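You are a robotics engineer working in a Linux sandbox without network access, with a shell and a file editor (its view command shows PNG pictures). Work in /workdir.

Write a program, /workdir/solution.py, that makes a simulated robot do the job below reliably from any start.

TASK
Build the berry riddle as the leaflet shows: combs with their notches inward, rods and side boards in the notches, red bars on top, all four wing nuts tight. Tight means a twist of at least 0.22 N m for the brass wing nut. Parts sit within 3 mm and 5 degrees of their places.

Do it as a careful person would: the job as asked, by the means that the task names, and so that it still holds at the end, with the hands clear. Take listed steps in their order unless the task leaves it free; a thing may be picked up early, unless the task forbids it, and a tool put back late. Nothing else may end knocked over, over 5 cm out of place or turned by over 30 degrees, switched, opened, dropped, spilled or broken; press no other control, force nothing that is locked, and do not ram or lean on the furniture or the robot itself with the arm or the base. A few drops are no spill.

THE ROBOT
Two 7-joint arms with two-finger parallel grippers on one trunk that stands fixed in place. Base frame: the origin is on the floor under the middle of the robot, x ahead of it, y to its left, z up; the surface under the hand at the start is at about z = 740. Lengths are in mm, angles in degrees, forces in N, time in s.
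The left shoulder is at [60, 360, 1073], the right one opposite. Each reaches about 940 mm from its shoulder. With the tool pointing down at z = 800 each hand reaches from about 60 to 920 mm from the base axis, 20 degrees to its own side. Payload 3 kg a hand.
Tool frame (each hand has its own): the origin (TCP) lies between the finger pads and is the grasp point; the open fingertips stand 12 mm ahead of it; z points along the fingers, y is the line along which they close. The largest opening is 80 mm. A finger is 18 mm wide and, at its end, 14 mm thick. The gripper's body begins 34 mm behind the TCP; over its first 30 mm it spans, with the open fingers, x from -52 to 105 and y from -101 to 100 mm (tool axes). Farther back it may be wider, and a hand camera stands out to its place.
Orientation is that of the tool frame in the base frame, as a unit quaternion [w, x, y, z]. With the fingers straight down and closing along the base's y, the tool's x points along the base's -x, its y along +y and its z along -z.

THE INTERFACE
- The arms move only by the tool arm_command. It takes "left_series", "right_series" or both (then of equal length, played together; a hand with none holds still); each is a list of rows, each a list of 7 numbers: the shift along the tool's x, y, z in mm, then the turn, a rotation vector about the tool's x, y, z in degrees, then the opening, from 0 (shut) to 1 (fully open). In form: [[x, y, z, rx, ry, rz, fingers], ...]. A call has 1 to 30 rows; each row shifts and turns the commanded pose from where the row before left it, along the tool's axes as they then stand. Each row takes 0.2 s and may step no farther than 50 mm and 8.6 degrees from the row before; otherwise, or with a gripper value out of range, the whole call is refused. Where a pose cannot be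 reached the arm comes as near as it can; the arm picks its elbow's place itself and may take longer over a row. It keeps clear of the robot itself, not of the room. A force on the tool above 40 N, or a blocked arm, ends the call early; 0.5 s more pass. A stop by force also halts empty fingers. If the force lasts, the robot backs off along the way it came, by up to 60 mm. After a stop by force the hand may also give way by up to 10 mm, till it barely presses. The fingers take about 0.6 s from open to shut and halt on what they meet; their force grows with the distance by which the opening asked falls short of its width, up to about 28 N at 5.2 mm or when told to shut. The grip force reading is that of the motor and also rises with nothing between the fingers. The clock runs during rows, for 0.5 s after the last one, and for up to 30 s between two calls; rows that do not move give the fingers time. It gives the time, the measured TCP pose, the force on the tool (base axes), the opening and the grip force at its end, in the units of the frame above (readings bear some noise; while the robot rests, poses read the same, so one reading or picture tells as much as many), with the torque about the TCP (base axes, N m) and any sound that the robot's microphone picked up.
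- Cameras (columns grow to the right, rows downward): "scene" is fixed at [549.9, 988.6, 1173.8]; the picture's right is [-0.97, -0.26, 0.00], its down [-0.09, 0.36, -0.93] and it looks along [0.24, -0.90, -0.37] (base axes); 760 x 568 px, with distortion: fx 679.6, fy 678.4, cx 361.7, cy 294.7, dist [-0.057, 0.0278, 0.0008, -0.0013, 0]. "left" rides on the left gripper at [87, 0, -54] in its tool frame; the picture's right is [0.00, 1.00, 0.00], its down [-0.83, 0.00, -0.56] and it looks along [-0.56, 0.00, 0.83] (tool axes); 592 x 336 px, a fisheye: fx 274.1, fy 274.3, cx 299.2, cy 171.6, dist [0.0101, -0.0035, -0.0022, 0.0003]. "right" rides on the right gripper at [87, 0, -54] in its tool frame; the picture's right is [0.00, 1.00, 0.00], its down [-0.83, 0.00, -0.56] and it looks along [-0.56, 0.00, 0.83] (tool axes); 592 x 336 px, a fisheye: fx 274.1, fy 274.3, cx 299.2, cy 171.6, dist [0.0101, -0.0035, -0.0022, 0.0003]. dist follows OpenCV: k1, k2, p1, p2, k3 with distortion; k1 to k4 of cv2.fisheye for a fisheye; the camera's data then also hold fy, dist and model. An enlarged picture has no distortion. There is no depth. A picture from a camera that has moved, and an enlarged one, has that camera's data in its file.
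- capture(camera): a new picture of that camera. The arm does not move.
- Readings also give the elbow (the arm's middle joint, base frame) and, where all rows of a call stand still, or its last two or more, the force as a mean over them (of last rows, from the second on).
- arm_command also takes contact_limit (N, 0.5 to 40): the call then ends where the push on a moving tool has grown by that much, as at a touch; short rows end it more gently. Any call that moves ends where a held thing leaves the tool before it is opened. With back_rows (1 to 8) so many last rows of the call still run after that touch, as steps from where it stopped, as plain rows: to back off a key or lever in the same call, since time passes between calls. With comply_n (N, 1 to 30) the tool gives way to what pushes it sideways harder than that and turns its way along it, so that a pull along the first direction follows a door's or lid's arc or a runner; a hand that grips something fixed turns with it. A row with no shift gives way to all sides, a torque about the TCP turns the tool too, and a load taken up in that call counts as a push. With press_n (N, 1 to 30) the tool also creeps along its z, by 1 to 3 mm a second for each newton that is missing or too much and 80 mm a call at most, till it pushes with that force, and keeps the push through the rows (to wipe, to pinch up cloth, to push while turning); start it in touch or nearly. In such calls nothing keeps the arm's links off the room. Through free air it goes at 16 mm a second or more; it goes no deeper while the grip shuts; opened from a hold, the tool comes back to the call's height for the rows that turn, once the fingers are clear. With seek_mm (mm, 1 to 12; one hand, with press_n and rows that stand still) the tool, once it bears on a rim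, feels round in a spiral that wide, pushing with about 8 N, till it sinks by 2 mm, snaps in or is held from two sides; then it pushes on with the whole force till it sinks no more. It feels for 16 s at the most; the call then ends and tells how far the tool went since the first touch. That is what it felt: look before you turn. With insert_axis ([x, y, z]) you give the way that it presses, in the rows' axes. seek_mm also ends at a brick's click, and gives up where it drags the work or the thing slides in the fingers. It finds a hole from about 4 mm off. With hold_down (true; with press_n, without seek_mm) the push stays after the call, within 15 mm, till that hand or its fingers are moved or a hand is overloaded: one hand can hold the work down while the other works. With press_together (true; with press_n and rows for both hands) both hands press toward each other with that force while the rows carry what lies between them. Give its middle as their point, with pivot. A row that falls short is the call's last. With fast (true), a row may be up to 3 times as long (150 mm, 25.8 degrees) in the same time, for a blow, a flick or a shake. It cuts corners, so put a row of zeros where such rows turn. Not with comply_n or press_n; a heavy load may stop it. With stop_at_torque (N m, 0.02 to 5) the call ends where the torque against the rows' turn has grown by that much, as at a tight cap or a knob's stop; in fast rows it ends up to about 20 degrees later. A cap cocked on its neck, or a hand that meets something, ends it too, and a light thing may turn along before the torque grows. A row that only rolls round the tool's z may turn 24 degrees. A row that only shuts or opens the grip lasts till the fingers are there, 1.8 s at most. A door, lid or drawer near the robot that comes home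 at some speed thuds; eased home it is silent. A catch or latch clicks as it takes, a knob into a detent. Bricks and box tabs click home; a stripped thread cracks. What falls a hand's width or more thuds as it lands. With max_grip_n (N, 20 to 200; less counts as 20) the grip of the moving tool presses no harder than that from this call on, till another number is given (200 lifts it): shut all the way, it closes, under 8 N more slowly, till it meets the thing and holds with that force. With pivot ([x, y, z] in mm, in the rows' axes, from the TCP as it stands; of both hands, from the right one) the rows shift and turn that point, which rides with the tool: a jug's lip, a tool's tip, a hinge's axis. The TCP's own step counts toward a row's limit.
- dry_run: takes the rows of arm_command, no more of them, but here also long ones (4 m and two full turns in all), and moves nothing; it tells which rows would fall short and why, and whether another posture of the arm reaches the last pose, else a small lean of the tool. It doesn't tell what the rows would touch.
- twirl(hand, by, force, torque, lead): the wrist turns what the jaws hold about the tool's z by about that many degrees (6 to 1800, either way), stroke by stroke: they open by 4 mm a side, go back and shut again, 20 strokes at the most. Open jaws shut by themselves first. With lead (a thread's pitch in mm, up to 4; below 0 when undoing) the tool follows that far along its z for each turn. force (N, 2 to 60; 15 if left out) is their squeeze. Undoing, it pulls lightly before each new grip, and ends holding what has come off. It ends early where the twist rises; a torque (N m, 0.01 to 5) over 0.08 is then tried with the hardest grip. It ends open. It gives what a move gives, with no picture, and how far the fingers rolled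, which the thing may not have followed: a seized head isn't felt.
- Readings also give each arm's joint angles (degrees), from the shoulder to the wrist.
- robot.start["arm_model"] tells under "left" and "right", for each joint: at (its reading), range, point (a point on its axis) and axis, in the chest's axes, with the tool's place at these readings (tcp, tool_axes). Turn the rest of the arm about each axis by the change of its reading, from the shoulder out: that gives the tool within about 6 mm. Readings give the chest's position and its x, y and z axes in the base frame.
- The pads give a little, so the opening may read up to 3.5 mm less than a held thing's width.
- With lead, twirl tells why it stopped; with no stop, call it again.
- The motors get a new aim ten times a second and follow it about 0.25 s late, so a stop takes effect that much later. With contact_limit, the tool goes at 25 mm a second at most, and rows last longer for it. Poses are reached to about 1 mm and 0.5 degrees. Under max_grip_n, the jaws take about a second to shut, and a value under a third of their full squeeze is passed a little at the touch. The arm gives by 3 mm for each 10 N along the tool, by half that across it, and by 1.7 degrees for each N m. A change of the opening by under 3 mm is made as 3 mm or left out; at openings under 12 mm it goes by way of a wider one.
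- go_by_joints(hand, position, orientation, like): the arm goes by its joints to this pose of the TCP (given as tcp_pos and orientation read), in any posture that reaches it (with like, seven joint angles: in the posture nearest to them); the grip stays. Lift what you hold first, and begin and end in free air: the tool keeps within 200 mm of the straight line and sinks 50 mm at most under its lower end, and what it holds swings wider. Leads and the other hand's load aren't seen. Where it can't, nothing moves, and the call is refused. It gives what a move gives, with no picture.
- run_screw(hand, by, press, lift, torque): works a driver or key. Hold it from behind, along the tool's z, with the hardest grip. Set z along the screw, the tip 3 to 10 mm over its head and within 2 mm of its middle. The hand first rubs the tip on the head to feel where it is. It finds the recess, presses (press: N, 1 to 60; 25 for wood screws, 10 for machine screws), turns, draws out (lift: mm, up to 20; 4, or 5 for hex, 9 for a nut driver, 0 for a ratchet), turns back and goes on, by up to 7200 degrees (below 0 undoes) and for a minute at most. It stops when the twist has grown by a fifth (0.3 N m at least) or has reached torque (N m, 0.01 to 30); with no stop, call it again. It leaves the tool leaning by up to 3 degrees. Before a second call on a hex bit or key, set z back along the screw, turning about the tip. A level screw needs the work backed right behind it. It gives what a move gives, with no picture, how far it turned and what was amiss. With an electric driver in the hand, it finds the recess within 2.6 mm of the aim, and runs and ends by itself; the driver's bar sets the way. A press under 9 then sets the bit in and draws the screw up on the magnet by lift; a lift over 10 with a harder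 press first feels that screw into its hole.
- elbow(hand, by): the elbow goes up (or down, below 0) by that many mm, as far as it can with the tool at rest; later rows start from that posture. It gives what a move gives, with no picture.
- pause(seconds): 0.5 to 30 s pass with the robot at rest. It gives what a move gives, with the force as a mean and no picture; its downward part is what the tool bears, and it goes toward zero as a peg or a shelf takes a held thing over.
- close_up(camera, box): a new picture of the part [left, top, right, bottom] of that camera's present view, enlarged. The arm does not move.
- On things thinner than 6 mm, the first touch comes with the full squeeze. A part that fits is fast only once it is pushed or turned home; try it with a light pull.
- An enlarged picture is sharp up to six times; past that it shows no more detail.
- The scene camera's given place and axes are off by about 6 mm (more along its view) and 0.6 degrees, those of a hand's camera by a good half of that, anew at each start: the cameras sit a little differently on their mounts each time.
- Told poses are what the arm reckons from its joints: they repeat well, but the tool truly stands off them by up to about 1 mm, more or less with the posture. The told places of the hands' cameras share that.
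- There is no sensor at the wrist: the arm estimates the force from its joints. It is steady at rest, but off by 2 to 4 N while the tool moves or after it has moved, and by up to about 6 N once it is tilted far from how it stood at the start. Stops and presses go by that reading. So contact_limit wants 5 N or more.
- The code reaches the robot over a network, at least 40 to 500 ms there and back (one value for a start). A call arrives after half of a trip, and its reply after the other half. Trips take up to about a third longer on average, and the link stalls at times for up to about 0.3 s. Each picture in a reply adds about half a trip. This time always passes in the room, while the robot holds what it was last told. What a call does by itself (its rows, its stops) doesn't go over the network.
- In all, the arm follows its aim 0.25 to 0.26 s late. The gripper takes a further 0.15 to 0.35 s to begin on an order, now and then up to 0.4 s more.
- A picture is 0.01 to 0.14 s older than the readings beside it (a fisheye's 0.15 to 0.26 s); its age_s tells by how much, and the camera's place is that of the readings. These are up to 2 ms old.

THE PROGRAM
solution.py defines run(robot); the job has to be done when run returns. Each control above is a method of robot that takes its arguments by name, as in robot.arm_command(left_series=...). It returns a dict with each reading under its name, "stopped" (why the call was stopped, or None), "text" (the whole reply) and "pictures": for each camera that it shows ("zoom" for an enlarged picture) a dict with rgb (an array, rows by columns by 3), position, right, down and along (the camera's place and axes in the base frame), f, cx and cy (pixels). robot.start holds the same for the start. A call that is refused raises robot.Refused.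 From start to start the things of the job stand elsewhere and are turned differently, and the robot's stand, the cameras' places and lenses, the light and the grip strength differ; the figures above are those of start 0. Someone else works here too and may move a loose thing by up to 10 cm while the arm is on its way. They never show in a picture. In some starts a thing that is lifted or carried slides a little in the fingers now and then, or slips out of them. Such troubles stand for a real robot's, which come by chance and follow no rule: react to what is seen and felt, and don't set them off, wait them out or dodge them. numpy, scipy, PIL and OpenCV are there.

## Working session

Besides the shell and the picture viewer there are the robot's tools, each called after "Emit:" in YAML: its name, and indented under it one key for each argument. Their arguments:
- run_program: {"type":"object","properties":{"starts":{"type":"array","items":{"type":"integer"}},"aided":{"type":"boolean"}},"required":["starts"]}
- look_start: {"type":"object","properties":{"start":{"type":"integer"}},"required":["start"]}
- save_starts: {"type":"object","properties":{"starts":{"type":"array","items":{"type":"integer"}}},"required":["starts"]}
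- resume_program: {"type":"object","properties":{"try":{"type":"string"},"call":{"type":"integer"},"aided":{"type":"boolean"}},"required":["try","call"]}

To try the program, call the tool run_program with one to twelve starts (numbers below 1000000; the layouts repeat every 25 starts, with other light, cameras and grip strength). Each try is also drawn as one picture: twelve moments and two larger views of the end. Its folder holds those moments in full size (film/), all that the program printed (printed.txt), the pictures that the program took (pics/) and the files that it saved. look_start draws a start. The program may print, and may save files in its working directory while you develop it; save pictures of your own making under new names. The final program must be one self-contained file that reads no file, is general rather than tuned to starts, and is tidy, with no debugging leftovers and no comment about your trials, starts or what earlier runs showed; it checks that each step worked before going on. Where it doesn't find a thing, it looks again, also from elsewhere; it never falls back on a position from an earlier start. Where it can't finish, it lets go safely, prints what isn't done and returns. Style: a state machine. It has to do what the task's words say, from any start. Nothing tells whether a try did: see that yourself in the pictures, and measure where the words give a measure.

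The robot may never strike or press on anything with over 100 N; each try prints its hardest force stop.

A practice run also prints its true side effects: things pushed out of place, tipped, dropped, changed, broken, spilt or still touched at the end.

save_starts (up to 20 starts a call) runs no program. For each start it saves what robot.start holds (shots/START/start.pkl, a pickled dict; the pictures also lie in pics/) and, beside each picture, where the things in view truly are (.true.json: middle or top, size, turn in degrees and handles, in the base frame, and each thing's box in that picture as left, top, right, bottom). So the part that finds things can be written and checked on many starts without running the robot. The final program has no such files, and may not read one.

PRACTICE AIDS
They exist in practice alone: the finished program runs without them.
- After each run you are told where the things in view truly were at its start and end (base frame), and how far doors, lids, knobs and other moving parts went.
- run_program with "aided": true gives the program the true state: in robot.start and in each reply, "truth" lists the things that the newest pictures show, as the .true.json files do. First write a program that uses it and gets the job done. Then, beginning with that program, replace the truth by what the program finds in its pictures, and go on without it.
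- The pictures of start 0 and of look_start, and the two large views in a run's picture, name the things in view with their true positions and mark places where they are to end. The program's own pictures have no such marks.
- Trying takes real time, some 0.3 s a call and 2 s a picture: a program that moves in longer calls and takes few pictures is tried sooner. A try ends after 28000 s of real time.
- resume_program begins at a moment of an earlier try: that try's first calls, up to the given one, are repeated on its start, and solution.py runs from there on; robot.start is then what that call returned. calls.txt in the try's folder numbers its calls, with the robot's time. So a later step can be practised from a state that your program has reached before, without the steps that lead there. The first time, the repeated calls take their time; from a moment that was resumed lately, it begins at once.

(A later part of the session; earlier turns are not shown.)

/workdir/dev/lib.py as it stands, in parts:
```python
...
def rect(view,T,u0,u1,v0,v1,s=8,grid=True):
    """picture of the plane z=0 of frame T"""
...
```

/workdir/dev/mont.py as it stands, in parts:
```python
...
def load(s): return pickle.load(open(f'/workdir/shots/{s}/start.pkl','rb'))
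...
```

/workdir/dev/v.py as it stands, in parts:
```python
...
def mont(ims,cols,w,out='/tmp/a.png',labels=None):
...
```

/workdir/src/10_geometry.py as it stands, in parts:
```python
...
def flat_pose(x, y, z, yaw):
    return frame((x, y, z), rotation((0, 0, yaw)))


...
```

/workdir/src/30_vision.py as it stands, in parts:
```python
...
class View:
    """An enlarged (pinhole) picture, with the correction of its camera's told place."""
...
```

```bash
cd /workdir; cat src/00_head.py src/10_geometry.py src/20_shapes.py
```

```text
"""Builds the berry riddle."""
import math

import cv2
import numpy as np
from scipy import ndimage
from scipy.spatial.transform import Rotation


# ---------------------------------------------------------------- geometry

X, Y, Z = np.eye(3)


def frame(position=(0, 0, 0), turn=None):
    """A rigid pose as a 4 x 4 matrix."""
    pose = np.eye(4)
    pose[:3, 3] = position
    if turn is not None:
        pose[:3, :3] = turn
    return pose


def rotation(vector):
    """The matrix of a rotation vector in degrees."""
    return cv2.Rodrigues(np.radians(np.array(vector, float)))[0]


def rotation_vector(turn):
    return Rotation.from_matrix(turn[:3, :3]).as_rotvec(degrees=True)


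def shift(x=0.0, y=0.0, z=0.0):
    return frame((x, y, z))


def spin(x=0.0, y=0.0, z=0.0):
    return frame(turn=rotation((x, y, z)))


def offset(six):
    """A pose from three shifts and a rotation vector."""
    return frame(six[:3], rotation(six[3:]))


def difference(a, b):
    """Shift and rotation vector that lead from pose a to pose b, in the axes of a."""
    step = inverse(a) @ b
    return np.r_[step[:3, 3], rotation_vector(step)]


def inverse(pose):
    return frame(-pose[:3, :3].T @ pose[:3, 3], pose[:3, :3].T)


def apply(pose, points):
    return np.asarray(points, float) @ pose[:3, :3].T + pose[:3, 3]


def flat_pose(x, y, z, yaw):
    return frame((x, y, z), rotation((0, 0, yaw)))


def yaw_of(pose):
    return math.degrees(math.atan2(pose[1, 0], pose[0, 0]))


def tilt_of(pose):
    return math.degrees(math.acos(np.clip(pose[2, 2], -1, 1)))


def wrap(angle, period=360.0):
    return (angle + period / 2) % period - period / 2


def unit(vector):
    vector = np.asarray(vector, float)
    return vector / np.maximum(np.linalg.norm(vector, axis=-1, keepdims=True), 1e-9)


def distance(a, b):
    """Distance between the origins of two poses."""
    return float(np.linalg.norm(a[:3, 3] - b[:3, 3]))


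def box(x0, x1, y0, y1, z0, z1):
    return np.array([[min(x0, x1), min(y0, y1), min(z0, z1)], [max(x0, x1), max(y0, y1), max(z0, z1)]], float)


def rays_blocked(eye, points, boxes):
    """Which of the sight lines from the eye to the points pass through a box."""
    step = points - eye
    step = 1 / np.where(np.abs(step) < 1e-9, 1e-9, step)[:, None]
    low, high = (boxes[:, 0] - eye) * step, (boxes[:, 1] - eye) * step
    enter, leave = np.minimum(low, high).max(2), np.maximum(low, high).min(2)
    return ((enter < leave) & (enter < 1) & (leave > 0)).any(1)


def box_distance(points, boxes):
    """Distance from each point to the nearest box, below zero inside one."""
    outside = np.maximum(boxes[:, 0] - points[:, None], points[:, None] - boxes[:, 1])
    return (np.linalg.norm(np.maximum(outside, 0), axis=2) + np.minimum(outside.max(2), 0)).min(1)


# ---------------------------------------------------------------- the parts
# Each part's frame lies in the middle of its underside (a rod's on its axis), x along it, z up.

TABLE_Z = 740.0
BASE_TOP, STUD_TOP = 30.0, 90.0
STUD_X, STUD_Y, STUD_RADIUS = 118.0, 83.0, 3.0
COMB_HEIGHT, BAR_HEIGHT, HOLE_RADIUS = 20.0, 26.0, 4.0
NOTCH_FLOOR, NOTCH_BACK = 7.0, -6.0
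ROD_NOTCHES = [17.0 * i for i in range(-3, 4)]
BOARD_NOTCHES = [-66.0, 66.0]
ROD_NOTCH_HALF, BOARD_NOTCH_HALF = 6.5, 4.5
ROD_HALF, ROD_RADIUS = 123.5, 6.0
BOARD_HEIGHT, TENON_HEIGHT = 38.0, 12.0
HUB_RADIUS, HUB_HEIGHT, BORE_RADIUS = 8.25, 10.0, 3.3


class Shape:
    """The edges that a camera sees of a part, and the boxes that fill it."""

    def __init__(self, name, spacing):
        self.name, self.spacing = name, spacing
        self.edges = np.zeros((0, 4, 3))   # point, tangent and the normals of the two faces
        self.rounds = np.zeros((0, 7))     # point on a cylinder's axis, the axis, the radius
        self.boxes = np.zeros((0, 2, 3))
        self.cores = np.zeros((0, 2, 3))   # what hides the part's own edges

    def along(self, a, b):
        a, b = np.array(a, float), np.array(b, float)
        count = max(2, round(np.linalg.norm(b - a) / self.spacing))
        return a + np.outer((np.arange(count) + 1) / (count + 1), b - a), unit(b - a)

    def add_edges(self, *columns):
        self.edges = np.concatenate([self.edges, np.stack(np.broadcast_arrays(*columns), axis=1)])

    def line(self, a, b, face, other_face):
        self.add_edges(*self.along(a, b), unit(face), unit(other_face))

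    def ring(self, centre, face, radius, inner=False):
        angle = np.linspace(0, 2 * np.pi, 28, endpoint=False)
        u = unit(np.cross(face, Y + 0.1 * X))
        out = np.outer(np.cos(angle), u) + np.outer(np.sin(angle), np.cross(face, u))
        self.add_edges(centre + radius * out, np.cross(face, out), face, face if inner else out)

    def cylinder(self, a, b, radius):
        points, axis = self.along(a, b)
        self.rounds = np.concatenate([self.rounds, [[*p, *axis, radius] for p in points]])

    def solid(self, block, core=None):
        self.boxes = np.concatenate([self.boxes, [block]])
        core = block + [[0.35], [-0.35]] if core is None else core
        self.cores = np.concatenate([self.cores, [core]])

    def block_edges(self, block, skip=()):
        """The twelve edges of a box, but for those between the pairs of faces in skip."""
        for i, j, k in ((0, 1, 2), (0, 2, 1), (1, 2, 0)):
            for side_i in (0, 1):
                for side_j in (0, 1):
                    if "-+"[side_i] + "xyz"[i] + "-+"[side_j] + "xyz"[j] in skip:
                        continue
                    ends = block.copy()
                    ends[:, i], ends[:, j] = block[side_i, i], block[side_j, j]
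                    self.line(*ends, np.eye(3)[i] * (2 * side_i - 1), np.eye(3)[j] * (2 * side_j - 1))

    def outline(self, eye):
        """Points and tangents of the edges that face the eye, and for those on the outline the way out."""
        points, tangents, face, other = self.edges.transpose(1, 0, 2)
        sight = unit(eye - points)
        a, b = (face * sight).sum(1), (other * sight).sum(1)
        outward = (face + other) * (np.minimum(a, b) < 0)[:, None]
        keep = np.maximum(a, b) > 0.08
        found = [(points[keep], tangents[keep], outward[keep])]
        centres, axes, radius = self.rounds[:, :3], self.rounds[:, 3:6], self.rounds[:, 6:]
        to_eye = eye - centres
        to_eye -= axes * (to_eye * axes).sum(1, keepdims=True)
        cos = np.minimum(radius / np.maximum(np.linalg.norm(to_eye, axis=1, keepdims=True), 1e-6), 1)
        for side in (-1, 1):
            out = unit(to_eye) * cos + side * np.cross(axes, unit(to_eye)) * np.sqrt(1 - cos ** 2)
            keep = cos[:, 0] < 0.7
            found.append(((centres + radius * out)[keep], axes[keep], out[keep]))
        points, tangents, outward = (np.concatenate(column) for column in zip(*found))
        seen = ~rays_blocked(eye, points, self.cores)
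        return points[seen], tangents[seen], outward[seen]


def make_base():
    shape = Shape("base", 4.0)
    shape.block_edges(box(-130, 130, -96, 96, 4, BASE_TOP))
    for s in (-1, 1):
        shape.solid(box(106 * s, 130 * s, -96, 96, 0, BASE_TOP))
        shape.solid(box(-107, 107, 82 * s, 96 * s, 0, BASE_TOP))
        shape.line((106 * s, -82, BASE_TOP), (106 * s, 82, BASE_TOP), Z, -s * X)
        shape.line((-106, 82 * s, BASE_TOP), (106, 82 * s, BASE_TOP), Z, -s * Y)
        for t in (-1, 1):
            x, y = STUD_X * s, STUD_Y * t
            shape.cylinder((x, y, BASE_TOP + 2), (x, y, STUD_TOP - 1), STUD_RADIUS)
            shape.ring((x, y, STUD_TOP), Z, 2.0, inner=True)
            shape.solid(box(x - 3, x + 3, y - 3, y + 3, BASE_TOP, STUD_TOP),
                        box(x - 1.8, x + 1.8, y - 1.8, y + 1.8, BASE_TOP, STUD_TOP - 1.5))
    shape.solid(box(-128, 128, -94, 94, 0, 3))
    return shape


def make_bar():
    shape = Shape("bar", 2.5)
    shape.solid(box(-96, 96, -12, 12, 0, BAR_HEIGHT))
    shape.block_edges(shape.boxes[0])
    for s in (-1, 1):
        shape.ring((STUD_Y * s, 0, BAR_HEIGHT), Z, HOLE_RADIUS, inner=True)
    return shape


def make_comb():
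    """The notches open toward +y."""
    shape = Shape("comb", 2.5)
    top = COMB_HEIGHT
    shape.block_edges(box(-96, 96, -12, 12, 0, top), skip=("+y+z",))
    shape.solid(box(-96, 96, -12, 12, 0, NOTCH_FLOOR))
    shape.solid(box(-96, 96, -12, NOTCH_BACK, 0, top))
    notches = sorted([(x - ROD_NOTCH_HALF, x + ROD_NOTCH_HALF) for x in ROD_NOTCHES]
                     + [(x - BOARD_NOTCH_HALF, x + BOARD_NOTCH_HALF) for x in BOARD_NOTCHES])
    for a, b in notches:
        shape.line((a, NOTCH_BACK, top), (b, NOTCH_BACK, top), Z, Y)
        shape.line((a, 12, NOTCH_FLOOR), (b, 12, NOTCH_FLOOR), Z, Y)
        shape.line((a, NOTCH_BACK, top), (a, 12, top), Z, X)
        shape.line((b, NOTCH_BACK, top), (b, 12, top), Z, -X)
    for a, b in np.reshape([-96, *np.ravel(notches), 96], (-1, 2)):
        shape.solid(box(a, b, -12, 12, 0, top))
        shape.line((a, 12, top), (b, 12, top), Z, Y)
    for s in (-1, 1):
        shape.ring((STUD_Y * s, 0, top), Z, HOLE_RADIUS, inner=True)
    return shape


def make_rod():
    shape = Shape("rod", 4.0)
    shape.cylinder((-ROD_HALF, 0, 0), (ROD_HALF, 0, 0), ROD_RADIUS)
    shape.solid(box(-ROD_HALF, ROD_HALF, -6, 6, -6, 6), box(-123, 123, -3.8, 3.8, -3.8, 3.8))
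    for s in (-1, 1):
        shape.ring((ROD_HALF * s, 0, 0), s * X, ROD_RADIUS - 0.5)
    return shape


def make_board():
    shape = Shape("board", 3.0)
    profile = [(ROD_HALF, 0), (ROD_HALF, TENON_HEIGHT), (105.25, TENON_HEIGHT), (105.25, BOARD_HEIGHT)]
    profile += [(-x, z) for x, z in profile[::-1]]
    corners = np.array([(x, 0, z) for x, z in profile], float)
    faces = [unit(np.cross(Y, b - a)) for a, b in zip(corners, np.roll(corners, -1, 0))]
    for i, face in enumerate(faces):
        for s in (-1, 1):
            shape.line(corners[i] + 4 * s * Y, corners[(i + 1) % len(corners)] + 4 * s * Y, face, s * Y)
        if np.cross(faces[i - 1], face) @ Y < -0.5:
            for _ in range(3):
                shape.line(corners[i] - 4 * Y, corners[i] + 4 * Y, faces[i - 1], face)
    shape.solid(box(-ROD_HALF, ROD_HALF, -4, 4, 0, TENON_HEIGHT))
    shape.solid(box(-105.25, 105.25, -4, 4, 0, BOARD_HEIGHT))
    return shape


def make_nut():
    shape = Shape("nut", 1.0)
    shape.ring((0, 0, HUB_HEIGHT), Z, HUB_RADIUS)
    shape.ring((0, 0, HUB_HEIGHT), Z, BORE_RADIUS, inner=True)
    shape.ring((0, 0, 0), -Z, HUB_RADIUS)
    shape.cylinder((0, 0, 0), (0, 0, HUB_HEIGHT), HUB_RADIUS)
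    shape.solid(box(-8.2, 8.2, -8.2, 8.2, 0, HUB_HEIGHT), box(-5.6, 5.6, -5.6, 5.6, 0.3, HUB_HEIGHT - 0.3))
    for s in (-1, 1):
        wing = [(9, 3), (17.6, 13), (17.9, 16), (16.6, 19), (14, 20), (11, 20), (8.5, 18.5), (6, 11)]
        for (xa, za), (xb, zb) in zip(wing, wing[1:]):
            for t in (-1, 1):
                shape.line((xa * s, 1.8 * t, za), (xb * s, 1.8 * t, zb), ((zb - za) * s, 0, xa - xb), t * Y)
        shape.solid(box(6 * s, 18 * s, -2, 2, 3, 20), box(9 * s, 16 * s, -1.6, 1.6, 12, 18.3))
        shape.solid(box(6 * s, 12 * s, -2, 2, 3, 12), box(7 * s, 11.5 * s, -1.6, 1.6, 6.6, 12))
    return shape


def hand_boxes(gap):
    """The fingers, the gripper's body and the camera, in the tool frame."""
    blocks = [box(-23, 23, -101, 101, -62, -34), box(-35, 35, -103, 103, -140, -62), box(-52, -20, -18, 18, -95, -46),
              box(30, 72, -6, 6, -95, -58), box(68, 106, -14, 14, -82, -36)]
    for s in (-1, 1):
        y = s * gap / 2
        blocks += [box(-9, 9, y, y + 14 * s, -6, 12.2), box(-10, 10, y + 5 * s, y + 21 * s, -15, -6),
                   box(-11, 11, y + 8 * s, y + 27 * s, -34, -15)]
    return np.array(blocks)


BASE, BAR, COMB, ROD, BOARD, NUT = make_base(), make_bar(), make_comb(), make_rod(), make_board(), make_nut()
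```

```bash
cd /workdir; cat src/30_vision.py src/50_arm.py
```

```text
# ---------------------------------------------------------------- fitting shapes to pictures

class View:
    """An enlarged (pinhole) picture, with the correction of its camera's told place."""

    def __init__(self, picture, corrections, hand, screens=()):
        u, _, vt = np.linalg.svd(np.c_[picture["right"], picture["down"], picture["along"]])
        self.told = frame(picture["position"], u @ vt)
        self.corrections, self.hand, self.screens = corrections, hand, list(screens)
        self.f, self.centre = picture["f"], np.array([picture["cx"], picture["cy"]]) - 0.5
        self.rgb = np.ascontiguousarray(picture["rgb"], np.uint8)
        self.size = np.array(self.rgb.shape[1::-1])
        self.lab = cv2.cvtColor(cv2.GaussianBlur(self.rgb.astype(np.float32) / 255, (0, 0), 0.7), cv2.COLOR_RGB2Lab)

    @property
    def pose(self):
        return self.told @ self.corrections[self.hand]

    def project(self, points, camera=None):
        """Pixels and depths of points."""
        local = apply(inverse(self.pose if camera is None else camera), points)
        depth = np.maximum(local[:, 2], 1e-3)
        return self.centre + self.f * local[:, :2] / depth[:, None], local[:, 2]

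    def sees(self, points, others=(), border=4):
        pixels, depth = self.project(points)
        seen = (depth > 12) & ((pixels > border) & (pixels < self.size - 1 - border)).all(1)
        for boxes, pose in [*others, *self.screens]:
            if seen.any():
                back = inverse(pose)
                eye, local = apply(back, self.pose[:3, 3]), apply(back, points[seen])
                if rays_blocked(eye, local, np.array([[boxes[:, 0].min(0), boxes[:, 1].max(0)]])).any():
                    seen[seen] = ~rays_blocked(eye, local, boxes)
        return seen


def sample(image, pixels):
    flat = pixels.reshape(len(pixels), -1, 2).astype(np.float32)
    values = cv2.remap(image, flat, None, cv2.INTER_LINEAR, borderMode=cv2.BORDER_REPLICATE)
    return values.reshape(pixels.shape[:-1] + image.shape[2:])


class Scan:
    """How strong the picture's edges are across each visible edge point of a shape."""

    def __init__(self, view, shape, pose, others):
        self.view = view
        points, tangents, outward = shape.outline(apply(inverse(pose), view.pose[:3, 3]))
        seen = view.sees(apply(pose, points), others)
        points, tangents, outward = points[seen], tangents[seen], outward[seen]
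        pixels, _ = view.project(apply(pose, points))
        along = view.project(apply(pose, points + 0.1 * tangents))[0] - pixels
        away = view.project(apply(pose, points + 0.1 * outward))[0] - pixels
        normals = unit(along)[:, ::-1] * [1, -1]
        normals *= np.where((normals * away).sum(1) < 0, -1, 1)[:, None]
        cells = np.c_[pixels // 2.5, np.round(np.abs(normals[:, 0]) * 2)]
        keep = np.unique(cells, axis=0, return_index=True)[1] if len(cells) else np.zeros(0, int)
        rim = keep[outward[keep].any(1)]
        if len(rim):  # A crease that runs right beside the outline cannot be told from it.
            apart = pixels[keep, None] - pixels[rim]
            beside = ((np.abs((apart * normals[rim]).sum(2)) < 3) & (np.linalg.norm(apart, axis=2) < 25)
                      & (np.abs(normals[keep] @ normals[rim].T) > 0.99))
            keep = keep[outward[keep].any(1) | ~beside.any(1)]
        self.points, self.pixels, self.normals = points[keep], pixels[keep], normals[keep]
        self.on_outline = outward[keep].any(1)

    def moved(self, pose, camera=None):
        """How far each point lies across its edge, in pixels, with the shape at this pose."""
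        return ((self.view.project(apply(pose, self.points), camera)[0] - self.pixels) * self.normals).sum(1)

    def slopes(self, pose):
        return np.stack([(self.moved(pose @ offset(step)) - self.moved(pose)) / 0.02 for step in 0.02 * np.eye(6)], 1)

    def strengths(self, reach):
        """Colour change at each whole pixel from -reach to reach across the edges."""
        across = np.arange(-reach - 1, reach + 2)[None, :, None, None] * self.normals[:, None, None]
        along = np.array([-1.5, 0, 1.5])[None, None, :, None] * (self.normals[:, ::-1] * [1, -1])[:, None, None]
        colours = sample(self.view.lab, self.pixels[:, None, None] + across + along).mean(2)
        return np.linalg.norm((colours[:, 2:] - colours[:, :-2]) * [0.6, 1, 1], axis=2)

    def peaks(self, reach):
        """The place and the weight of the likeliest edge within reach of each point."""
        strength = self.strengths(reach + 1)
        left, middle, right = strength[:, :-2], strength[:, 1:-1], strength[:, 2:]
        place = np.arange(-reach, reach + 1) + 0.5 * (right - left) / np.maximum(2 * middle - left - right, 1e-3)
        clear = ((middle >= left) & (middle > right) & (middle > 1.5)) * middle ** 2 / (middle ** 2 + 25)
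        best = np.argmax(clear * np.sqrt(middle) * np.exp(-np.clip(place / reach, -9, 9) ** 2), axis=1)
        rows = np.arange(len(best))
        return np.clip(place[rows, best], -reach - 1, reach + 1), clear[rows, best]


class Fit:
    def __init__(self, pose, support=0.0, points=0, spread=None):
        self.pose, self.support, self.points = pose, support, points
        self.spread = np.full(6, np.inf) if spread is None else spread


def scans_of(views, shape, pose, others):
    return [scan for scan in (Scan(view, shape, pose, others) for view in views) if len(scan.points)]


def search(views, shape, pose, reach, others=()):
    """The pose within reach (mm and degrees, in the shape's axes) whose edges lie best on the pictures'."""
    scans = scans_of(views, shape, pose, others)
    if not scans:
        return pose
    slopes = [scan.slopes(pose) * reach for scan in scans]
    half = int(np.clip(np.percentile(np.abs(np.concatenate(slopes)).sum(1), 90), 5, 70))
    strength = np.concatenate([scan.strengths(half) for scan in scans])
    strength *= strength >= ndimage.maximum_filter1d(strength, 3, axis=1)
    strength = strength ** 2 / (strength ** 2 + 64)
    thin = slice(None, None, max(1, len(strength) // 450))
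    strength, slopes = strength[thin], np.concatenate(slopes)[thin].astype(np.float32)
    rows, random = np.arange(len(slopes)) * (2 * half + 1), np.random.default_rng(0)
    trials = random.uniform(-1, 1, (2500, 6))
    trials[0] = 0
    for width in (0.12, 0.06, 0.03, 0.015):
        blur = np.maximum(0.9, 0.7 * width * np.linalg.norm(slopes, axis=1))[:, None]
        score = strength.copy()
        for step in range(1, min(half, int(2 * np.percentile(blur, 90)) + 1) + 1):
            fade = np.exp(-0.5 * (step / blur) ** 2)
            score[:, step:] = np.maximum(score[:, step:], strength[:, :-step] * fade)
            score[:, :-step] = np.maximum(score[:, :-step], strength[:, step:] * fade)
        score[:, [0, -1]] = score.mean(1, keepdims=True)
        places = np.clip(trials.astype(np.float32) @ slopes.T + half + 0.5, 0, 2 * half).astype(np.int32)
        total = score.ravel()[places + rows].mean(1) - 0.004 * (trials ** 2 * (np.array(reach) > 0)).sum(1)
        best = trials[np.argsort(-total)[:30]]
        trials = np.concatenate([best, np.repeat(best, 30, 0) + random.normal(0, width, (900, 6))])
    return pose @ offset(best[0] * reach)


def robust(misses, scale):
    return 1 / (1 + (misses / scale) ** 2) ** 2


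def refine(views, shape, pose, prior, sigma, others=()):
    """Least squares on the nearest edges; sigma tells how far the pose may stray from the prior."""
    stiffness = 1 / np.maximum(np.array(sigma, float), 1e-4) ** 2
    result = Fit(pose)
    for reach, scale in ((4, 2.5), (3, 1.5), (2, 1.0)):
        scans = scans_of(views, shape, pose, others)
        if not scans:
            return Fit(pose)
        slopes = np.concatenate([scan.slopes(pose) for scan in scans])
        places, weights = (np.concatenate(column) for column in zip(*(scan.peaks(reach) for scan in scans)))
        strayed, step = -difference(pose, prior), np.zeros(6)
        for _ in range(5):
            weighted = slopes.T * weights * robust(places - slopes @ step, scale)
            information = weighted @ slopes + np.diag(stiffness)
            step = np.linalg.solve(information, weighted @ places - stiffness * strayed)
        pose = pose @ offset(step)
        hits = (np.abs(places - slopes @ step) < 1.2) & (weights > 0.25)
        result = Fit(pose, float(hits.mean()), int(hits.sum()), np.sqrt(np.diag(np.linalg.inv(information))))
    return result


def fit(views, shape, guess, reach, sigma=None, others=()):
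    """Searches round the guess, then refines."""
    reach = np.array(reach, float)
    pose = search(views, shape, guess, reach, others)
    return refine(views, shape, pose, guess, reach if sigma is None else sigma, others)


def calibrate(hand, corrections, views, sightings):
    """Finds how a hand's camera truly sits, from things on the table seen with the hand turned several ways.

    A sighting is (number of the view, number of the thing, shape, its pose as fitted in that view alone).
    The unknowns are the camera's correction, each thing's place, the table's height and a small
    error of the arm in each view.
    """
    things = {}
    for _, thing, _, pose in sightings:
        things.setdefault(thing, pose)
    order = list(things)
    first_view = 7 + 3 * len(order)
    sigma = np.r_[[5] * 3, [0.7] * 3, 0.5, [100] * (3 * len(order)), ([0.25] * 3 + [0.03] * 3) * len(views)]
    values = np.r_[difference(np.eye(4), corrections[hand]), np.zeros(len(sigma) - 6)]

    def poses(values, view, thing):
        x, y, yaw = values[7 + 3 * order.index(thing):][:3]
        start = things[thing]
        return (flat_pose(start[0, 3] + x, start[1, 3] + y, start[2, 3] + values[6], yaw_of(start) + yaw),
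                views[view].told @ offset(values[first_view + 6 * view:][:6]) @ offset(values[:6]))

    local = [inverse(views[view].pose) @ pose for view, _, _, pose in sightings]
    for reach, scales in ((3, (30, 10, 4, 2)), (3, (2, 1.5)), (2, (1, 1))):
        data = []
        for (view, thing, shape, _), in_camera in zip(sightings, local):
            for scan in scans_of([views[view]], shape, views[view].pose @ in_camera, ()):
                data.append((view, thing, scan, *scan.peaks(reach)))
        for scale in scales:
            information, pull = np.diag(1 / sigma ** 2), -values / sigma ** 2
            for view, thing, scan, places, weights in data:
                now = scan.moved(*poses(values, view, thing))
                used = np.r_[:7, 7 + 3 * order.index(thing) + np.arange(3), first_view + 6 * view + np.arange(6)]
                slopes = np.stack([(scan.moved(*poses(values + step, view, thing)) - now) / 0.01
                                   for step in 0.01 * np.eye(len(values))[used]], 1)
                weighted = slopes.T * weights * robust(places - now, scale)
                information[np.ix_(used, used)] += weighted @ slopes
                pull[used] += weighted @ (places - now)
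            values = values + np.linalg.solve(information, pull)
        local = [inverse(camera) @ pose for pose, camera in (poses(values, v, t) for v, t, _, _ in sightings)]
    corrections[hand] = offset(values[:6])
    return values[6], np.abs(values[first_view:].reshape(-1, 6)[:, :3]).max()


# ---------------------------------------------------------------- the arms

DOWN = frame(turn=np.diag([-1.0, 1.0, -1.0]))
MOUNT = frame((86.6, 0, -53.9), rotation((0, -34.2, 0)) @ np.c_[Y, -X, Z])
FULL_GAP = 80.0
STILL = np.zeros(6)


def tool_pose(x, y, z, yaw=0.0, pitch=0.0):
    """Fingers down; at yaw 0 the camera is on the robot's side, and pitch raises it."""
    return flat_pose(x, y, z, yaw) @ DOWN @ spin(y=pitch)


def heading(tool):
    return math.degrees(math.atan2(-tool[0, 1], tool[1, 1]))


def raised(pose, by):
    return shift(z=by) @ pose


def at_height(pose, z):
    return raised(pose, z - pose[2, 3])


class Arm:
    def __init__(self, robot, name, readings, corrections):
        self.robot, self.name, self.readings, self.corrections = robot, name, readings, corrections
        self.side = 1 if name == "left" else -1
        self.lens = robot.start["pictures"][name]
        model = robot.start["arm_model"][name]
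        points = np.array(model["point"])
        self.shoulder = points[0] + robot.start["chest position"]
        self.length = np.linalg.norm(points[3] - points[0]) + np.linalg.norm(points[4] - points[3])
        to_wrist = np.array(model["tool_axes"]) @ (points[4] - model["tcp"])
        self.wrist_back, self.wrist_aside = -to_wrist[2], math.hypot(*to_wrist[:2])
        self.roll_range = model["range"][6]
        self.opening = min(1.0, self.gap / FULL_GAP)
        self.home = tool_pose(430, 430 * self.side, 1060)

    def reading(self, name):
        return self.readings[f"{self.name}_{name}"]

    @property
    def pose(self):
        w, x, y, z = self.reading("orientation")
        return frame(self.reading("tcp_pos"), Rotation.from_quat([x, y, z, w]).as_matrix())

    @property
    def gap(self):
        return self.reading("finger_gap")

    @property
    def force(self):
        return np.array(self.reading("wrist_force"))

    def azimuth(self, tool):
        x, y, _ = tool[:3, 3] - self.shoulder
        return math.degrees(math.atan2(y, x))

    def roll(self, tool):
        """About how the wrist's last joint stands at a pose."""
        middle = np.mean(self.roll_range)
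        return middle + wrap(self.side * (heading(tool) - self.azimuth(tool)) - middle)

    def slack(self, tool):
        """By how much a pose is within reach, in mm or degrees of the wrist's roll."""
        axis = tool[:3, 2]
        to_shoulder = self.shoulder - (tool[:3, 3] - self.wrist_back * axis)
        stretch = np.linalg.norm(to_shoulder - self.wrist_aside * unit(to_shoulder - axis * (axis @ to_shoulder)))
        roll = self.roll(tool)
        return min(self.length - stretch, stretch - 300, roll - self.roll_range[0] - 8, self.roll_range[1] - 8 - roll)

    def path(self, start, goals, stride):
        """The steps that lead through the goals, turning the way that the wrist allows."""
        steps = []
        for goal in goals:
            swing = self.side * (self.roll(goal) - self.roll(start)) + self.azimuth(goal) - self.azimuth(start)
            lean = rotation_vector(inverse(spin(z=swing) @ start) @ goal)
            count = math.ceil(max(distance(start, goal) / stride, (abs(swing) + np.linalg.norm(lean)) / 8.0, 1))
            before = start
            for share in np.arange(1, count + 1) / count:
                turn = rotation(Z * swing * share) @ start[:3, :3] @ rotation(lean * share)
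                after = frame(start[:3, 3] + share * (goal[:3, 3] - start[:3, 3]), turn)
                steps.append(difference(before, after))
                before = after
            start = goal
        return steps

    def play(self, steps, **options):
        """Runs steps given in the tool's axes, and tells why they were stopped, if they were."""
        rows = [[*map(float, step[:6]), float(step[6] if len(step) > 6 else self.opening)] for step in steps]
        for first in range(0, len(rows), 30):
            reply = self.robot.arm_command(**{f"{self.name}_series": rows[first:first + 30]}, **options)
            self.readings.update(reply)
            if reply["stopped"]:
                return reply["stopped"]
        return None

    def go(self, *goals, gap=None, stride=45.0, rest=3, **options):
        if gap is not None:
            self.opening = gap / FULL_GAP
        return self.play(self.path(self.pose, goals, stride) + [STILL] * rest, **options)

    def slide(self, by, stride, rest=0, **options):
        """A straight move, given in the base's axes."""
        count = max(1, math.ceil(np.linalg.norm(by) / stride))
        step = np.r_[self.pose[:3, :3].T @ by / count, 0, 0, 0]
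        return self.play([step] * count + [STILL] * rest, **options)

    def grip(self, gap):
        self.opening = gap / FULL_GAP
        self.play([STILL])
        return self.gap

    def look(self, points, margin=10, screens=()):
        """An enlarged picture of the part of the view in which the points lie."""
        local = apply(inverse(self.pose @ MOUNT @ self.corrections[self.name]), points)
        angle = np.arctan2(np.hypot(local[:, 0], local[:, 1]), local[:, 2])
        pixels = [self.lens["cx"], self.lens["cy"]] + self.lens["f"] * angle[:, None] * unit(local[:, :2])
        size = np.array(self.lens["rgb"].shape[1::-1])
        half = max(50, np.ptp(pixels, axis=0).max() / 2 + margin)
        middle = (pixels.min(0) + pixels.max(0)) / 2
        corners = np.r_[np.clip(middle - half, 0, size - 30), np.clip(middle + half, 30, size)]
        reply = self.robot.close_up(camera=self.name, box=[int(value) for value in corners])
        view = View(reply["pictures"]["zoom"], self.corrections, self.name, screens)
        view.tool = view.told @ inverse(MOUNT)
        view.screens.append((hand_boxes(self.gap)[[0, 1, 5, 6, 7, 8, 9, 10]] + [[-1.5], [1.5]], view.tool))
        return view
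```

```bash
cd /workdir; cat /tmp/x.py; cat dev/lib.py dev/v.py dev/build.sh py; for s in 0 4; do cat runs/012_start$s/log.txt; done
```

```text
def run(robot):
    import pickle
    rd=dict(robot.start); cor={'left':np.eye(4),'right':np.eye(4)}
    A={n:Arm(robot,n,rd,cor) for n in cor}
    th=[t for t in robot.start['truth']['things'] if t['name']=='riddle base'][0] if isinstance(robot.start['truth'],dict) else [t for t in robot.start['truth'] if t['name']=='riddle base'][0]
    B=flat_pose(*th['centre'][:2],740,th['yaw']); out=[]; log=open('log.txt','w')
    for a in A.values(): a.go(a.home,gap=80,rest=0)
    for a in A.values():
        s=a.side
        for tag,T,areas in (('survey',tool_pose(700,250*s,1090),[[(540,-80*s,740),(540,580*s,740),(1000,-80*s,740),(1000,580*s,740)],[(560,-50*s,740),(560,300*s,740),(960,-50*s,740),(960,300*s,740)],[(560,220*s,740),(560,560*s,740),(960,220*s,740),(960,560*s,740)]]),
            ('survey2',tool_pose(720,60*s,1030),[[(540,-220,740),(540,220,740),(1000,-220,740),(1000,220,740)]]),
            ('cal',tool_pose(760,110*s,950,-90*s),None),('cal',tool_pose(790,110*s,930,-170*s,20),None),('cal',tool_pose(750,60*s,910,0),None),('cal',tool_pose(740,80*s,1000,80*s),None)):
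            st=a.go(T,rest=4); print(a.name,tag,st,np.round(difference(T,a.pose),1),a.reading('joint angles'),round(a.roll(T)),round(a.slack(T)),file=log)
            for ar in areas or [apply(B,[(x,y,30) for x in(-130,130) for y in (-96,96)])]:
                v=a.look(np.array(ar,float)); v.lab=None; v.corrections=None; out.append((tag,dict(v.__dict__)))
        a.go(a.home,rest=0)
    pickle.dump((out,robot.start['truth']),open('views.pkl','wb'))
import sys,glob; sys.path.insert(0,'/workdir/dev')
for _f in sorted(glob.glob('/workdir/src/*.py')): exec(compile(open(_f).read(),_f,'exec'))
from v import *
np.set_printoptions(precision=2,suppress=True,linewidth=200)
def draw(view,items,others=(),scale=1,im=None):
    if im is None: im=cv2.resize(view.rgb[:,:,::-1],None,fx=scale,fy=scale,interpolation=cv2.INTER_CUBIC).copy()
    for shape,pose in items:
        s=Scan(view,shape,pose,others)
        if not len(s.points): continue
        pl,w=s.peaks(2)
        for p,a,b in zip(s.pixels,pl,w):
            q=(p+0.5)*scale-0.5
            cv2.circle(im,(int(q[0]*16),int(q[1]*16)),14,(0,255,0) if abs(a)<1.2 and b>.25 else (255,0,255),-1,cv2.LINE_AA,4)
    return im
def p6(T): return np.r_[T[:3,3],yaw_of(T),tilt_of(T)]
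def rect(view,T,u0,u1,v0,v1,s=8,grid=True):
    """picture of the plane z=0 of frame T"""
    us=np.arange(u0,u1,1/s); vs=np.arange(v1,v0,-1/s); U,Vv=np.meshgrid(us,vs)
    px,_=view.project(apply(T,np.c_[U.ravel(),Vv.ravel(),0*U.ravel()]))
    im=cv2.remap(view.rgb[:,:,::-1],px.reshape(*U.shape,2).astype(np.float32),None,cv2.INTER_CUBIC)
    if grid:
        im=im.copy()
        for u in range(int(np.ceil(u0)),int(u1)):
            x=int(round((u-u0)*s)); cv2.line(im,(x,0),(x,10 if u%5==0 else 4),(255,255,255),1)
            if u%10==0: cv2.putText(im,str(u),(x-8,22),0,.35,(0,255,255),1)
        for v in range(int(np.ceil(v0)),int(v1)):
            y=int(round((v1-v)*s)); cv2.line(im,(0,y),(10 if v%5==0 else 4,y),(255,255,255),1)
            if v%10==0: cv2.putText(im,str(v),(12,y+3),0,.35,(0,255,255),1)
    return im
def edges_along(view,T,a,b,w,thr=2.0):
    a=np.array(a,float);b=np.array(b,float);w=np.array(w,float); L=np.linalg.norm(b-a); t=np.arange(0,L,0.05)
    P=a+np.outer(t/L,b-a); P=P[:,None]+np.linspace(-1,1,15)[None,:,None]*w
    px,_=view.project(apply(T,P.reshape(-1,3))); c=sample(view.lab,px.reshape(len(t),15,2)).mean(1)
    g=np.linalg.norm(ndimage.gaussian_filter1d(c,3,axis=0,order=1),axis=1)*20
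    k=np.where((g>thr)&(g>=ndimage.maximum_filter1d(g,21)))[0]; ax=np.argmax(abs(b-a))
    return ' '.join('%.2f(%d)'%(P[i,7,ax],g[i]) for i in k)
#!/usr/bin/env python3
"""v.py RUN cols size idx... -> /tmp/a.png montage of shots"""
import cv2,numpy as np,pickle,sys,glob
def run_dir(n): return glob.glob(f'/workdir/runs/{int(n):03d}_*')[0]
def shots(n): return pickle.load(open(run_dir(n)+'/shots.pkl','rb'))
def mont(ims,cols,w,out='/tmp/a.png',labels=None):
    o=[]
    for i,im in enumerate(ims):
        im=cv2.resize(im,(w,int(im.shape[0]*w/im.shape[1])),interpolation=cv2.INTER_AREA if im.shape[1]>w else cv2.INTER_CUBIC)
        im=np.ascontiguousarray(im)
        if labels: cv2.putText(im,str(labels[i]),(4,16),0,0.5,(0,255,255),1)
        o.append(im)
    H=max(i.shape[0] for i in o); o=[np.pad(i,((0,H-i.shape[0]),(0,0),(0,0))) for i in o]
    while len(o)%cols: o.append(o[0]*0)
    cv2.imwrite(out,np.vstack([np.hstack(o[i:i+cols]) for i in range(0,len(o),cols)]))
if __name__=='__main__':
    S=shots(sys.argv[1]); idx=list(map(int,sys.argv[4:]))
    mont([S[i]['pic']['rgb'][:,:,::-1] for i in idx],int(sys.argv[2]),int(sys.argv[3]),labels=idx)
#!/bin/bash
# build.sh [extra files] : solution.py = src/* + extras
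cd /workdir; cat src/*.py "$@" > solution.py; python3 -m py_compile solution.py && wc -l solution.py
#!/bin/bash
PYTHONPATH=/workdir/dev:$PYTHONPATH exec python3 "$@"
left survey None [ 0.   0.2 -0.1  0.1 -0.1  0. ] [8.0, 17.2, 2.0, 92.8, -0.6, 69.9, 10.0] 10 101
left survey2 None [-0.7  0.1  0.7  0.   0.1 -0.1] [20.2, 34.9, 5.9, 74.5, -3.6, 70.9, 26.3] 24 62
left cal None [ 0.  -0.2 -0.3  0.1  0.2  0. ] [6.9, 43.9, 18.4, 73.1, -14.1, 65.3, -63.5] -70 59
left cal None [ 0.  -0.  -0.6 -0.  -0.1 -0. ] [1.6, 43.4, 24.0, 83.7, -38.2, 43.2, -127.4] -151 50
left cal None [-0.4  0.1  0.6  0.2 -0.3  0. ] [21.2, 46.9, 3.3, 71.9, -2.7, 60.8, 24.7] 24 54
left cal None [ 0.2  0.1  0.1 -0.2  0.   0.1] [29.7, 38.6, -10.4, 73.2, 6.9, 68.9, 98.9] 102 9
right survey None [ 0.1  0.4 -0.4  0.   0.   0. ] [6.3, 17.2, 4.0, 92.7, -1.3, 70.1, 10.5] 10 101
right survey2 None [ 0.7 -1.2  0.1  0.   0.   0. ] [18.8, 34.5, 7.7, 75.2, -4.6, 70.6, 26.7] 24 62
right cal None [ 0.  -0.7  0.5  0.   0.  -0.2] [5.9, 44.3, 20.0, 72.9, -15.3, 65.3, -63.1] -70 59
right cal None [-0.8 -0.2 -0.4 -0.3  0.1 -0.1] [0.9, 43.6, 25.0, 83.8, -39.7, 43.5, -126.5] -151 50
right cal None [ 0.   0.3 -0.4 -0.5 -0.1  0.2] [20.2, 46.9, 4.7, 71.8, -3.4, 61.1, 25.3] 24 54
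right cal None [-0.6  0.1  0.1  0.  -0.2  0. ] [28.7, 38.5, -9.1, 73.3, 6.0, 68.8, 99.4] 102 9
left survey None [-0.5 -0.1 -0.3  0.   0.   0. ] [9.9, 17.3, -0.2, 92.6, 0.1, 70.1, 9.7] 10 101
left survey2 None [-0.1 -0.1  0.1  0.   0.   0. ] [21.5, 34.7, 4.1, 74.7, -2.5, 70.7, 25.7] 24 61
left cal None [ 0.5 -0.2  0.8 -0.2  0.2 -0.2] [8.0, 43.5, 16.8, 73.7, -13.0, 64.5, -63.9] -70 58
left cal None [ 0.1  0.2 -0.7 -0.1 -0.2  0.1] [2.6, 43.1, 22.7, 83.8, -36.9, 42.8, -128.1] -151 50
left cal None [ 0.   0.5  0.9  0.   0.1 -0.1] [22.1, 47.2, 2.0, 71.3, -1.6, 61.6, 24.3] 23 53
left cal None [ 0.2  0.4 -1.1  0.2  0.1  0.4] [30.5, 38.3, -11.6, 73.7, 7.8, 68.5, 98.2] 102 9
right survey None [ 0.2  0.1 -0.3  0.   0.   0. ] [9.0, 17.1, 0.9, 92.8, -0.3, 70.0, 9.9] 10 101
right survey2 None [ 0.2  0.3  0.4  0.   0.  -0.1] [20.8, 34.6, 5.1, 74.9, -3.0, 70.6, 25.9] 24 61
right cal None [ 0.4  0.3 -1.  -0.1  0.1 -0. ] [7.4, 43.7, 17.7, 73.3, -13.4, 65.1, -63.8] -70 58
right cal None [-0.1 -0.   0.5  0.1  0.1  0. ] [2.2, 43.3, 23.2, 83.9, -37.8, 42.6, -127.3] -151 50
right cal None [ 0.1  0.4  0.1 -0.1  0.2  0. ] [21.6, 47.2, 2.8, 71.2, -2.1, 61.8, 24.5] 23 53
right cal None [-0.1 -0.  -0.4 -0.3 -0.2  0. ] [30.3, 38.3, -11.1, 73.7, 7.1, 68.4, 98.9] 102 9
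```

```bash
cd /workdir; cat > /tmp/t.py <<'E'
from lib import *
import pickle
ims=[]
for s in (0,13):
    out,truth=pickle.load(open(f'runs/012_start{s}/views.pkl','rb'))
    for i in (0,3,8,11): ims.append(out[i][1]['rgb'][:,:,::-1])
mont(ims,4,480)
print(truth)
E
./py /tmp/t.py | cut -c1-3000
```

```text
[{'name': 'riddle base', 'centre': [863.0, -18.0, 785.0], 'size': [260.0, 192.0, 90.0], 'yaw': -87.0, 'tilt': 0, 'foot_top_z': [740.0, 830.0]}, {'name': 'birch rod', 'centre': [774.0, 472.0, 746.0], 'size': [247.0, 12.0, 12.0], 'yaw': 3.0, 'tilt': 11, 'foot_top_z': [739.0, 753.0]}, {'name': 'birch rod', 'centre': [762.0, 387.0, 758.0], 'size': [247.0, 12.0, 12.0], 'yaw': 0.0, 'tilt': 11, 'foot_top_z': [751.0, 765.0]}, {'name': 'birch rod', 'centre': [770.0, 347.0, 758.0], 'size': [247.0, 12.0, 12.0], 'yaw': 0.0, 'tilt': 11, 'foot_top_z': [751.0, 765.0]}, {'name': 'birch rod', 'centre': [770.0, 304.0, 758.0], 'size': [247.0, 12.0, 12.0], 'yaw': 0.0, 'tilt': 11, 'foot_top_z': [751.0, 765.0]}, {'name': 'birch rod', 'centre': [770.0, 263.0, 758.0], 'size': [247.0, 12.0, 12.0], 'yaw': 0.0, 'tilt': 11, 'foot_top_z': [751.0, 765.0]}, {'name': 'birch rod', 'centre': [770.0, 222.0, 758.0], 'size': [247.0, 12.0, 12.0], 'yaw': 0.0, 'tilt': 11, 'foot_top_z': [751.0, 765.0]}, {'name': 'birch rod', 'centre': [839.0, 148.0, 746.0], 'size': [247.0, 12.0, 12.0], 'yaw': -3.0, 'tilt': 11, 'foot_top_z': [739.0, 753.0]}, {'name': 'notched comb', 'centre': [839.0, -195.0, 750.0], 'size': [24.0, 192.0, 20.0], 'yaw': -89.0, 'tilt': 0, 'foot_top_z': [740.0, 760.0]}, {'name': 'side board', 'centre': [617.0, 37.0, 759.0], 'size': [247.0, 8.0, 38.0], 'yaw': -79.0, 'tilt': 0, 'foot_top_z': [740.0, 778.0]}, {'name': 'clamp bar', 'centre': [841.0, -289.0, 753.0], 'size': [24.0, 192.0, 26.0], 'yaw':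 -87.0, 'tilt': 0, 'foot_top_z': [740.0, 766.0]}, {'name': 'notched comb', 'centre': [832.0, -238.0, 750.0], 'size': [24.0, 192.0, 20.0], 'yaw': 90.0, 'tilt': 0, 'foot_top_z': [740.0, 760.0]}, {'name': 'side board', 'centre': [706.0, -15.0, 759.0], 'size': [247.0, 8.0, 38.0], 'yaw': -98.0, 'tilt': 0, 'foot_top_z': [740.0, 778.0]}, {'name': 'clamp bar', 'centre': [804.0, -368.0, 753.0], 'size': [24.0, 192.0, 26.0], 'yaw': -106.0, 'tilt': 0, 'foot_top_z': [740.0, 766.0]}, {'name': 'brass wing nut', 'centre': [628.0, -139.0, 750.0], 'size': [36.0, 16.0, 20.0], 'yaw': 0.0, 'tilt': 0, 'foot_top_z': [740.0, 760.0]}, {'name': 'brass wing nut', 'centre': [698.0, -181.0, 750.0], 'size': [36.0, 16.0, 20.0], 'yaw': 10.0, 'tilt': 0, 'foot_top_z': [740.0, 760.0]}]
```

View /tmp/a.png

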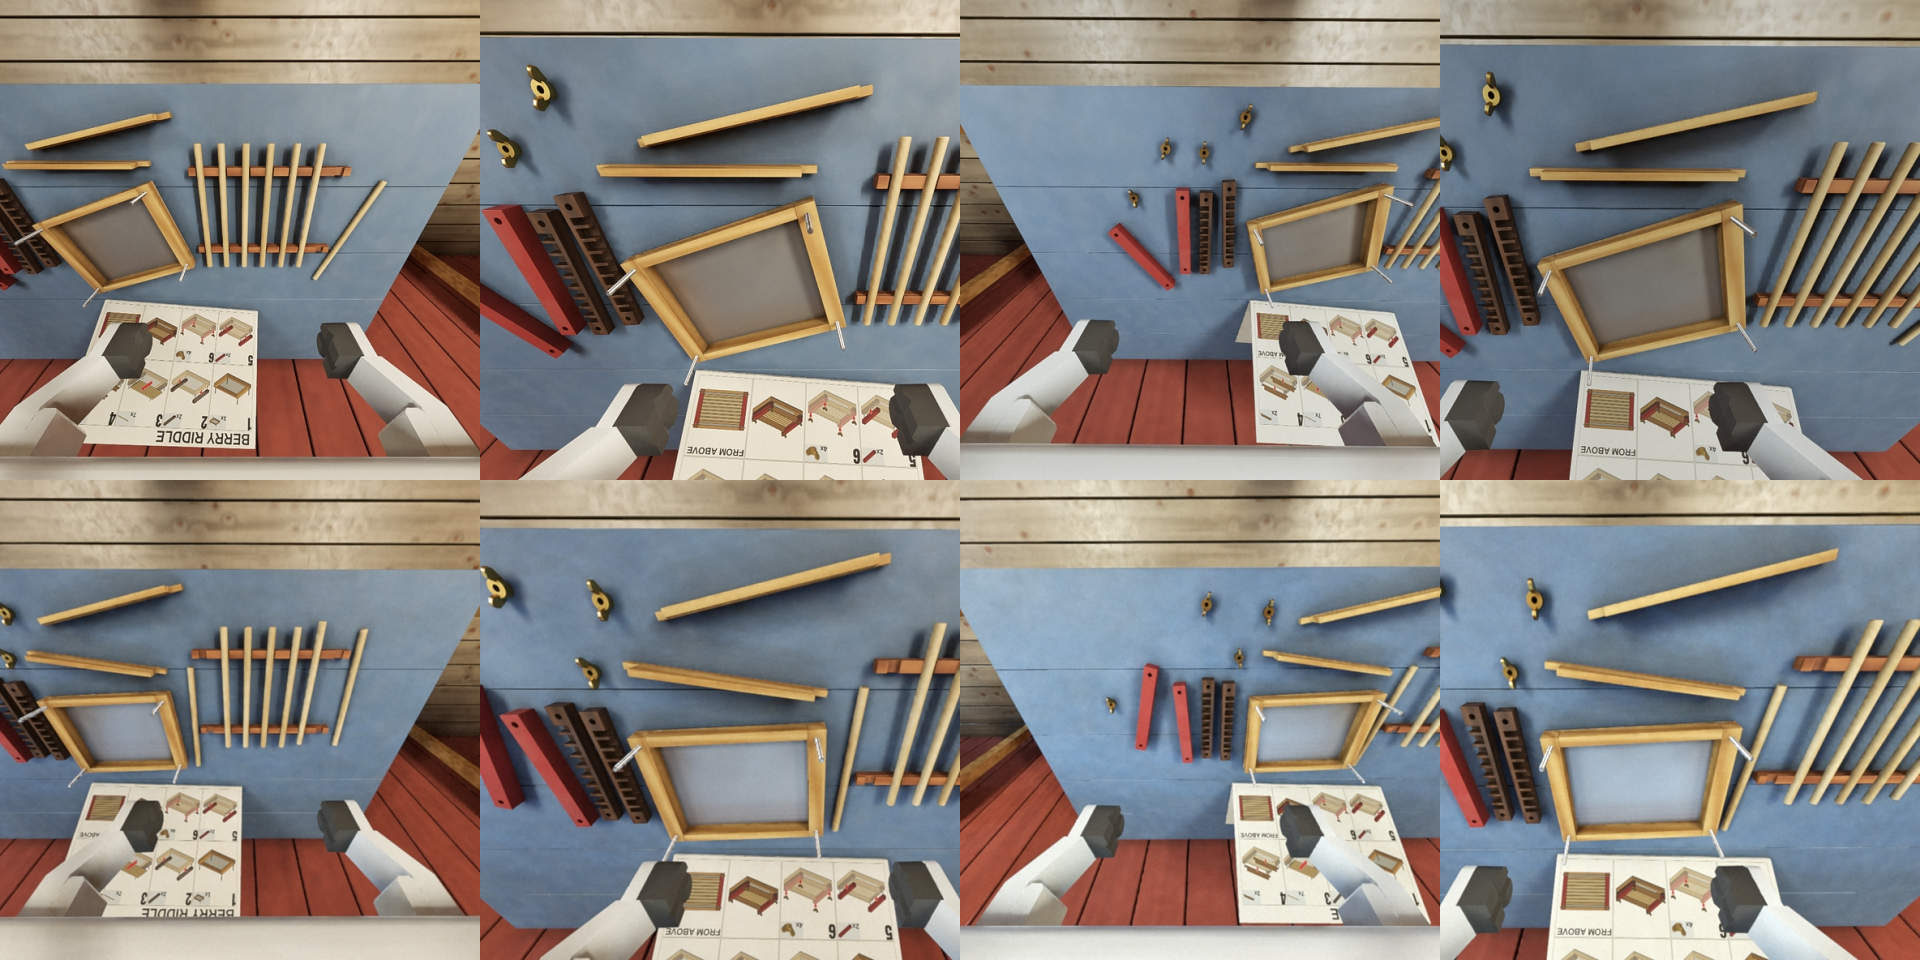

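```bash
cd /workdir; cat >> dev/lib.py <<'E'
import pickle
def load_views(path):
    out,truth=pickle.load(open(path,'rb')); cor={'left':np.eye(4),'right':np.eye(4)}; V=[]
    for tag,d in out:
        v=View.__new__(View); v.__dict__.update(d); v.corrections=cor; v.tag=tag
        v.lab=cv2.cvtColor(cv2.GaussianBlur(v.rgb.astype(np.float32)/255,(0,0),0.7),cv2.COLOR_RGB2Lab); V.append(v)
    return V,truth,cor
E
cat > /tmp/t.py <<'E'
from lib import *
ims=[]
for s in (4,12,16):
    V,truth,cor=load_views(f'runs/012_start{s}/views.pkl')
    for i in (2,1,9,10): ims.append(rect(V[i],flat_pose(0,0,755,-90),-600 if i<8 else -150,150 if i<8 else 600,520,1050,s=1,grid=False))
mont(ims,4,490)
E
./py /tmp/t.py | cut -c1-3000
```

```text
(no output)
```

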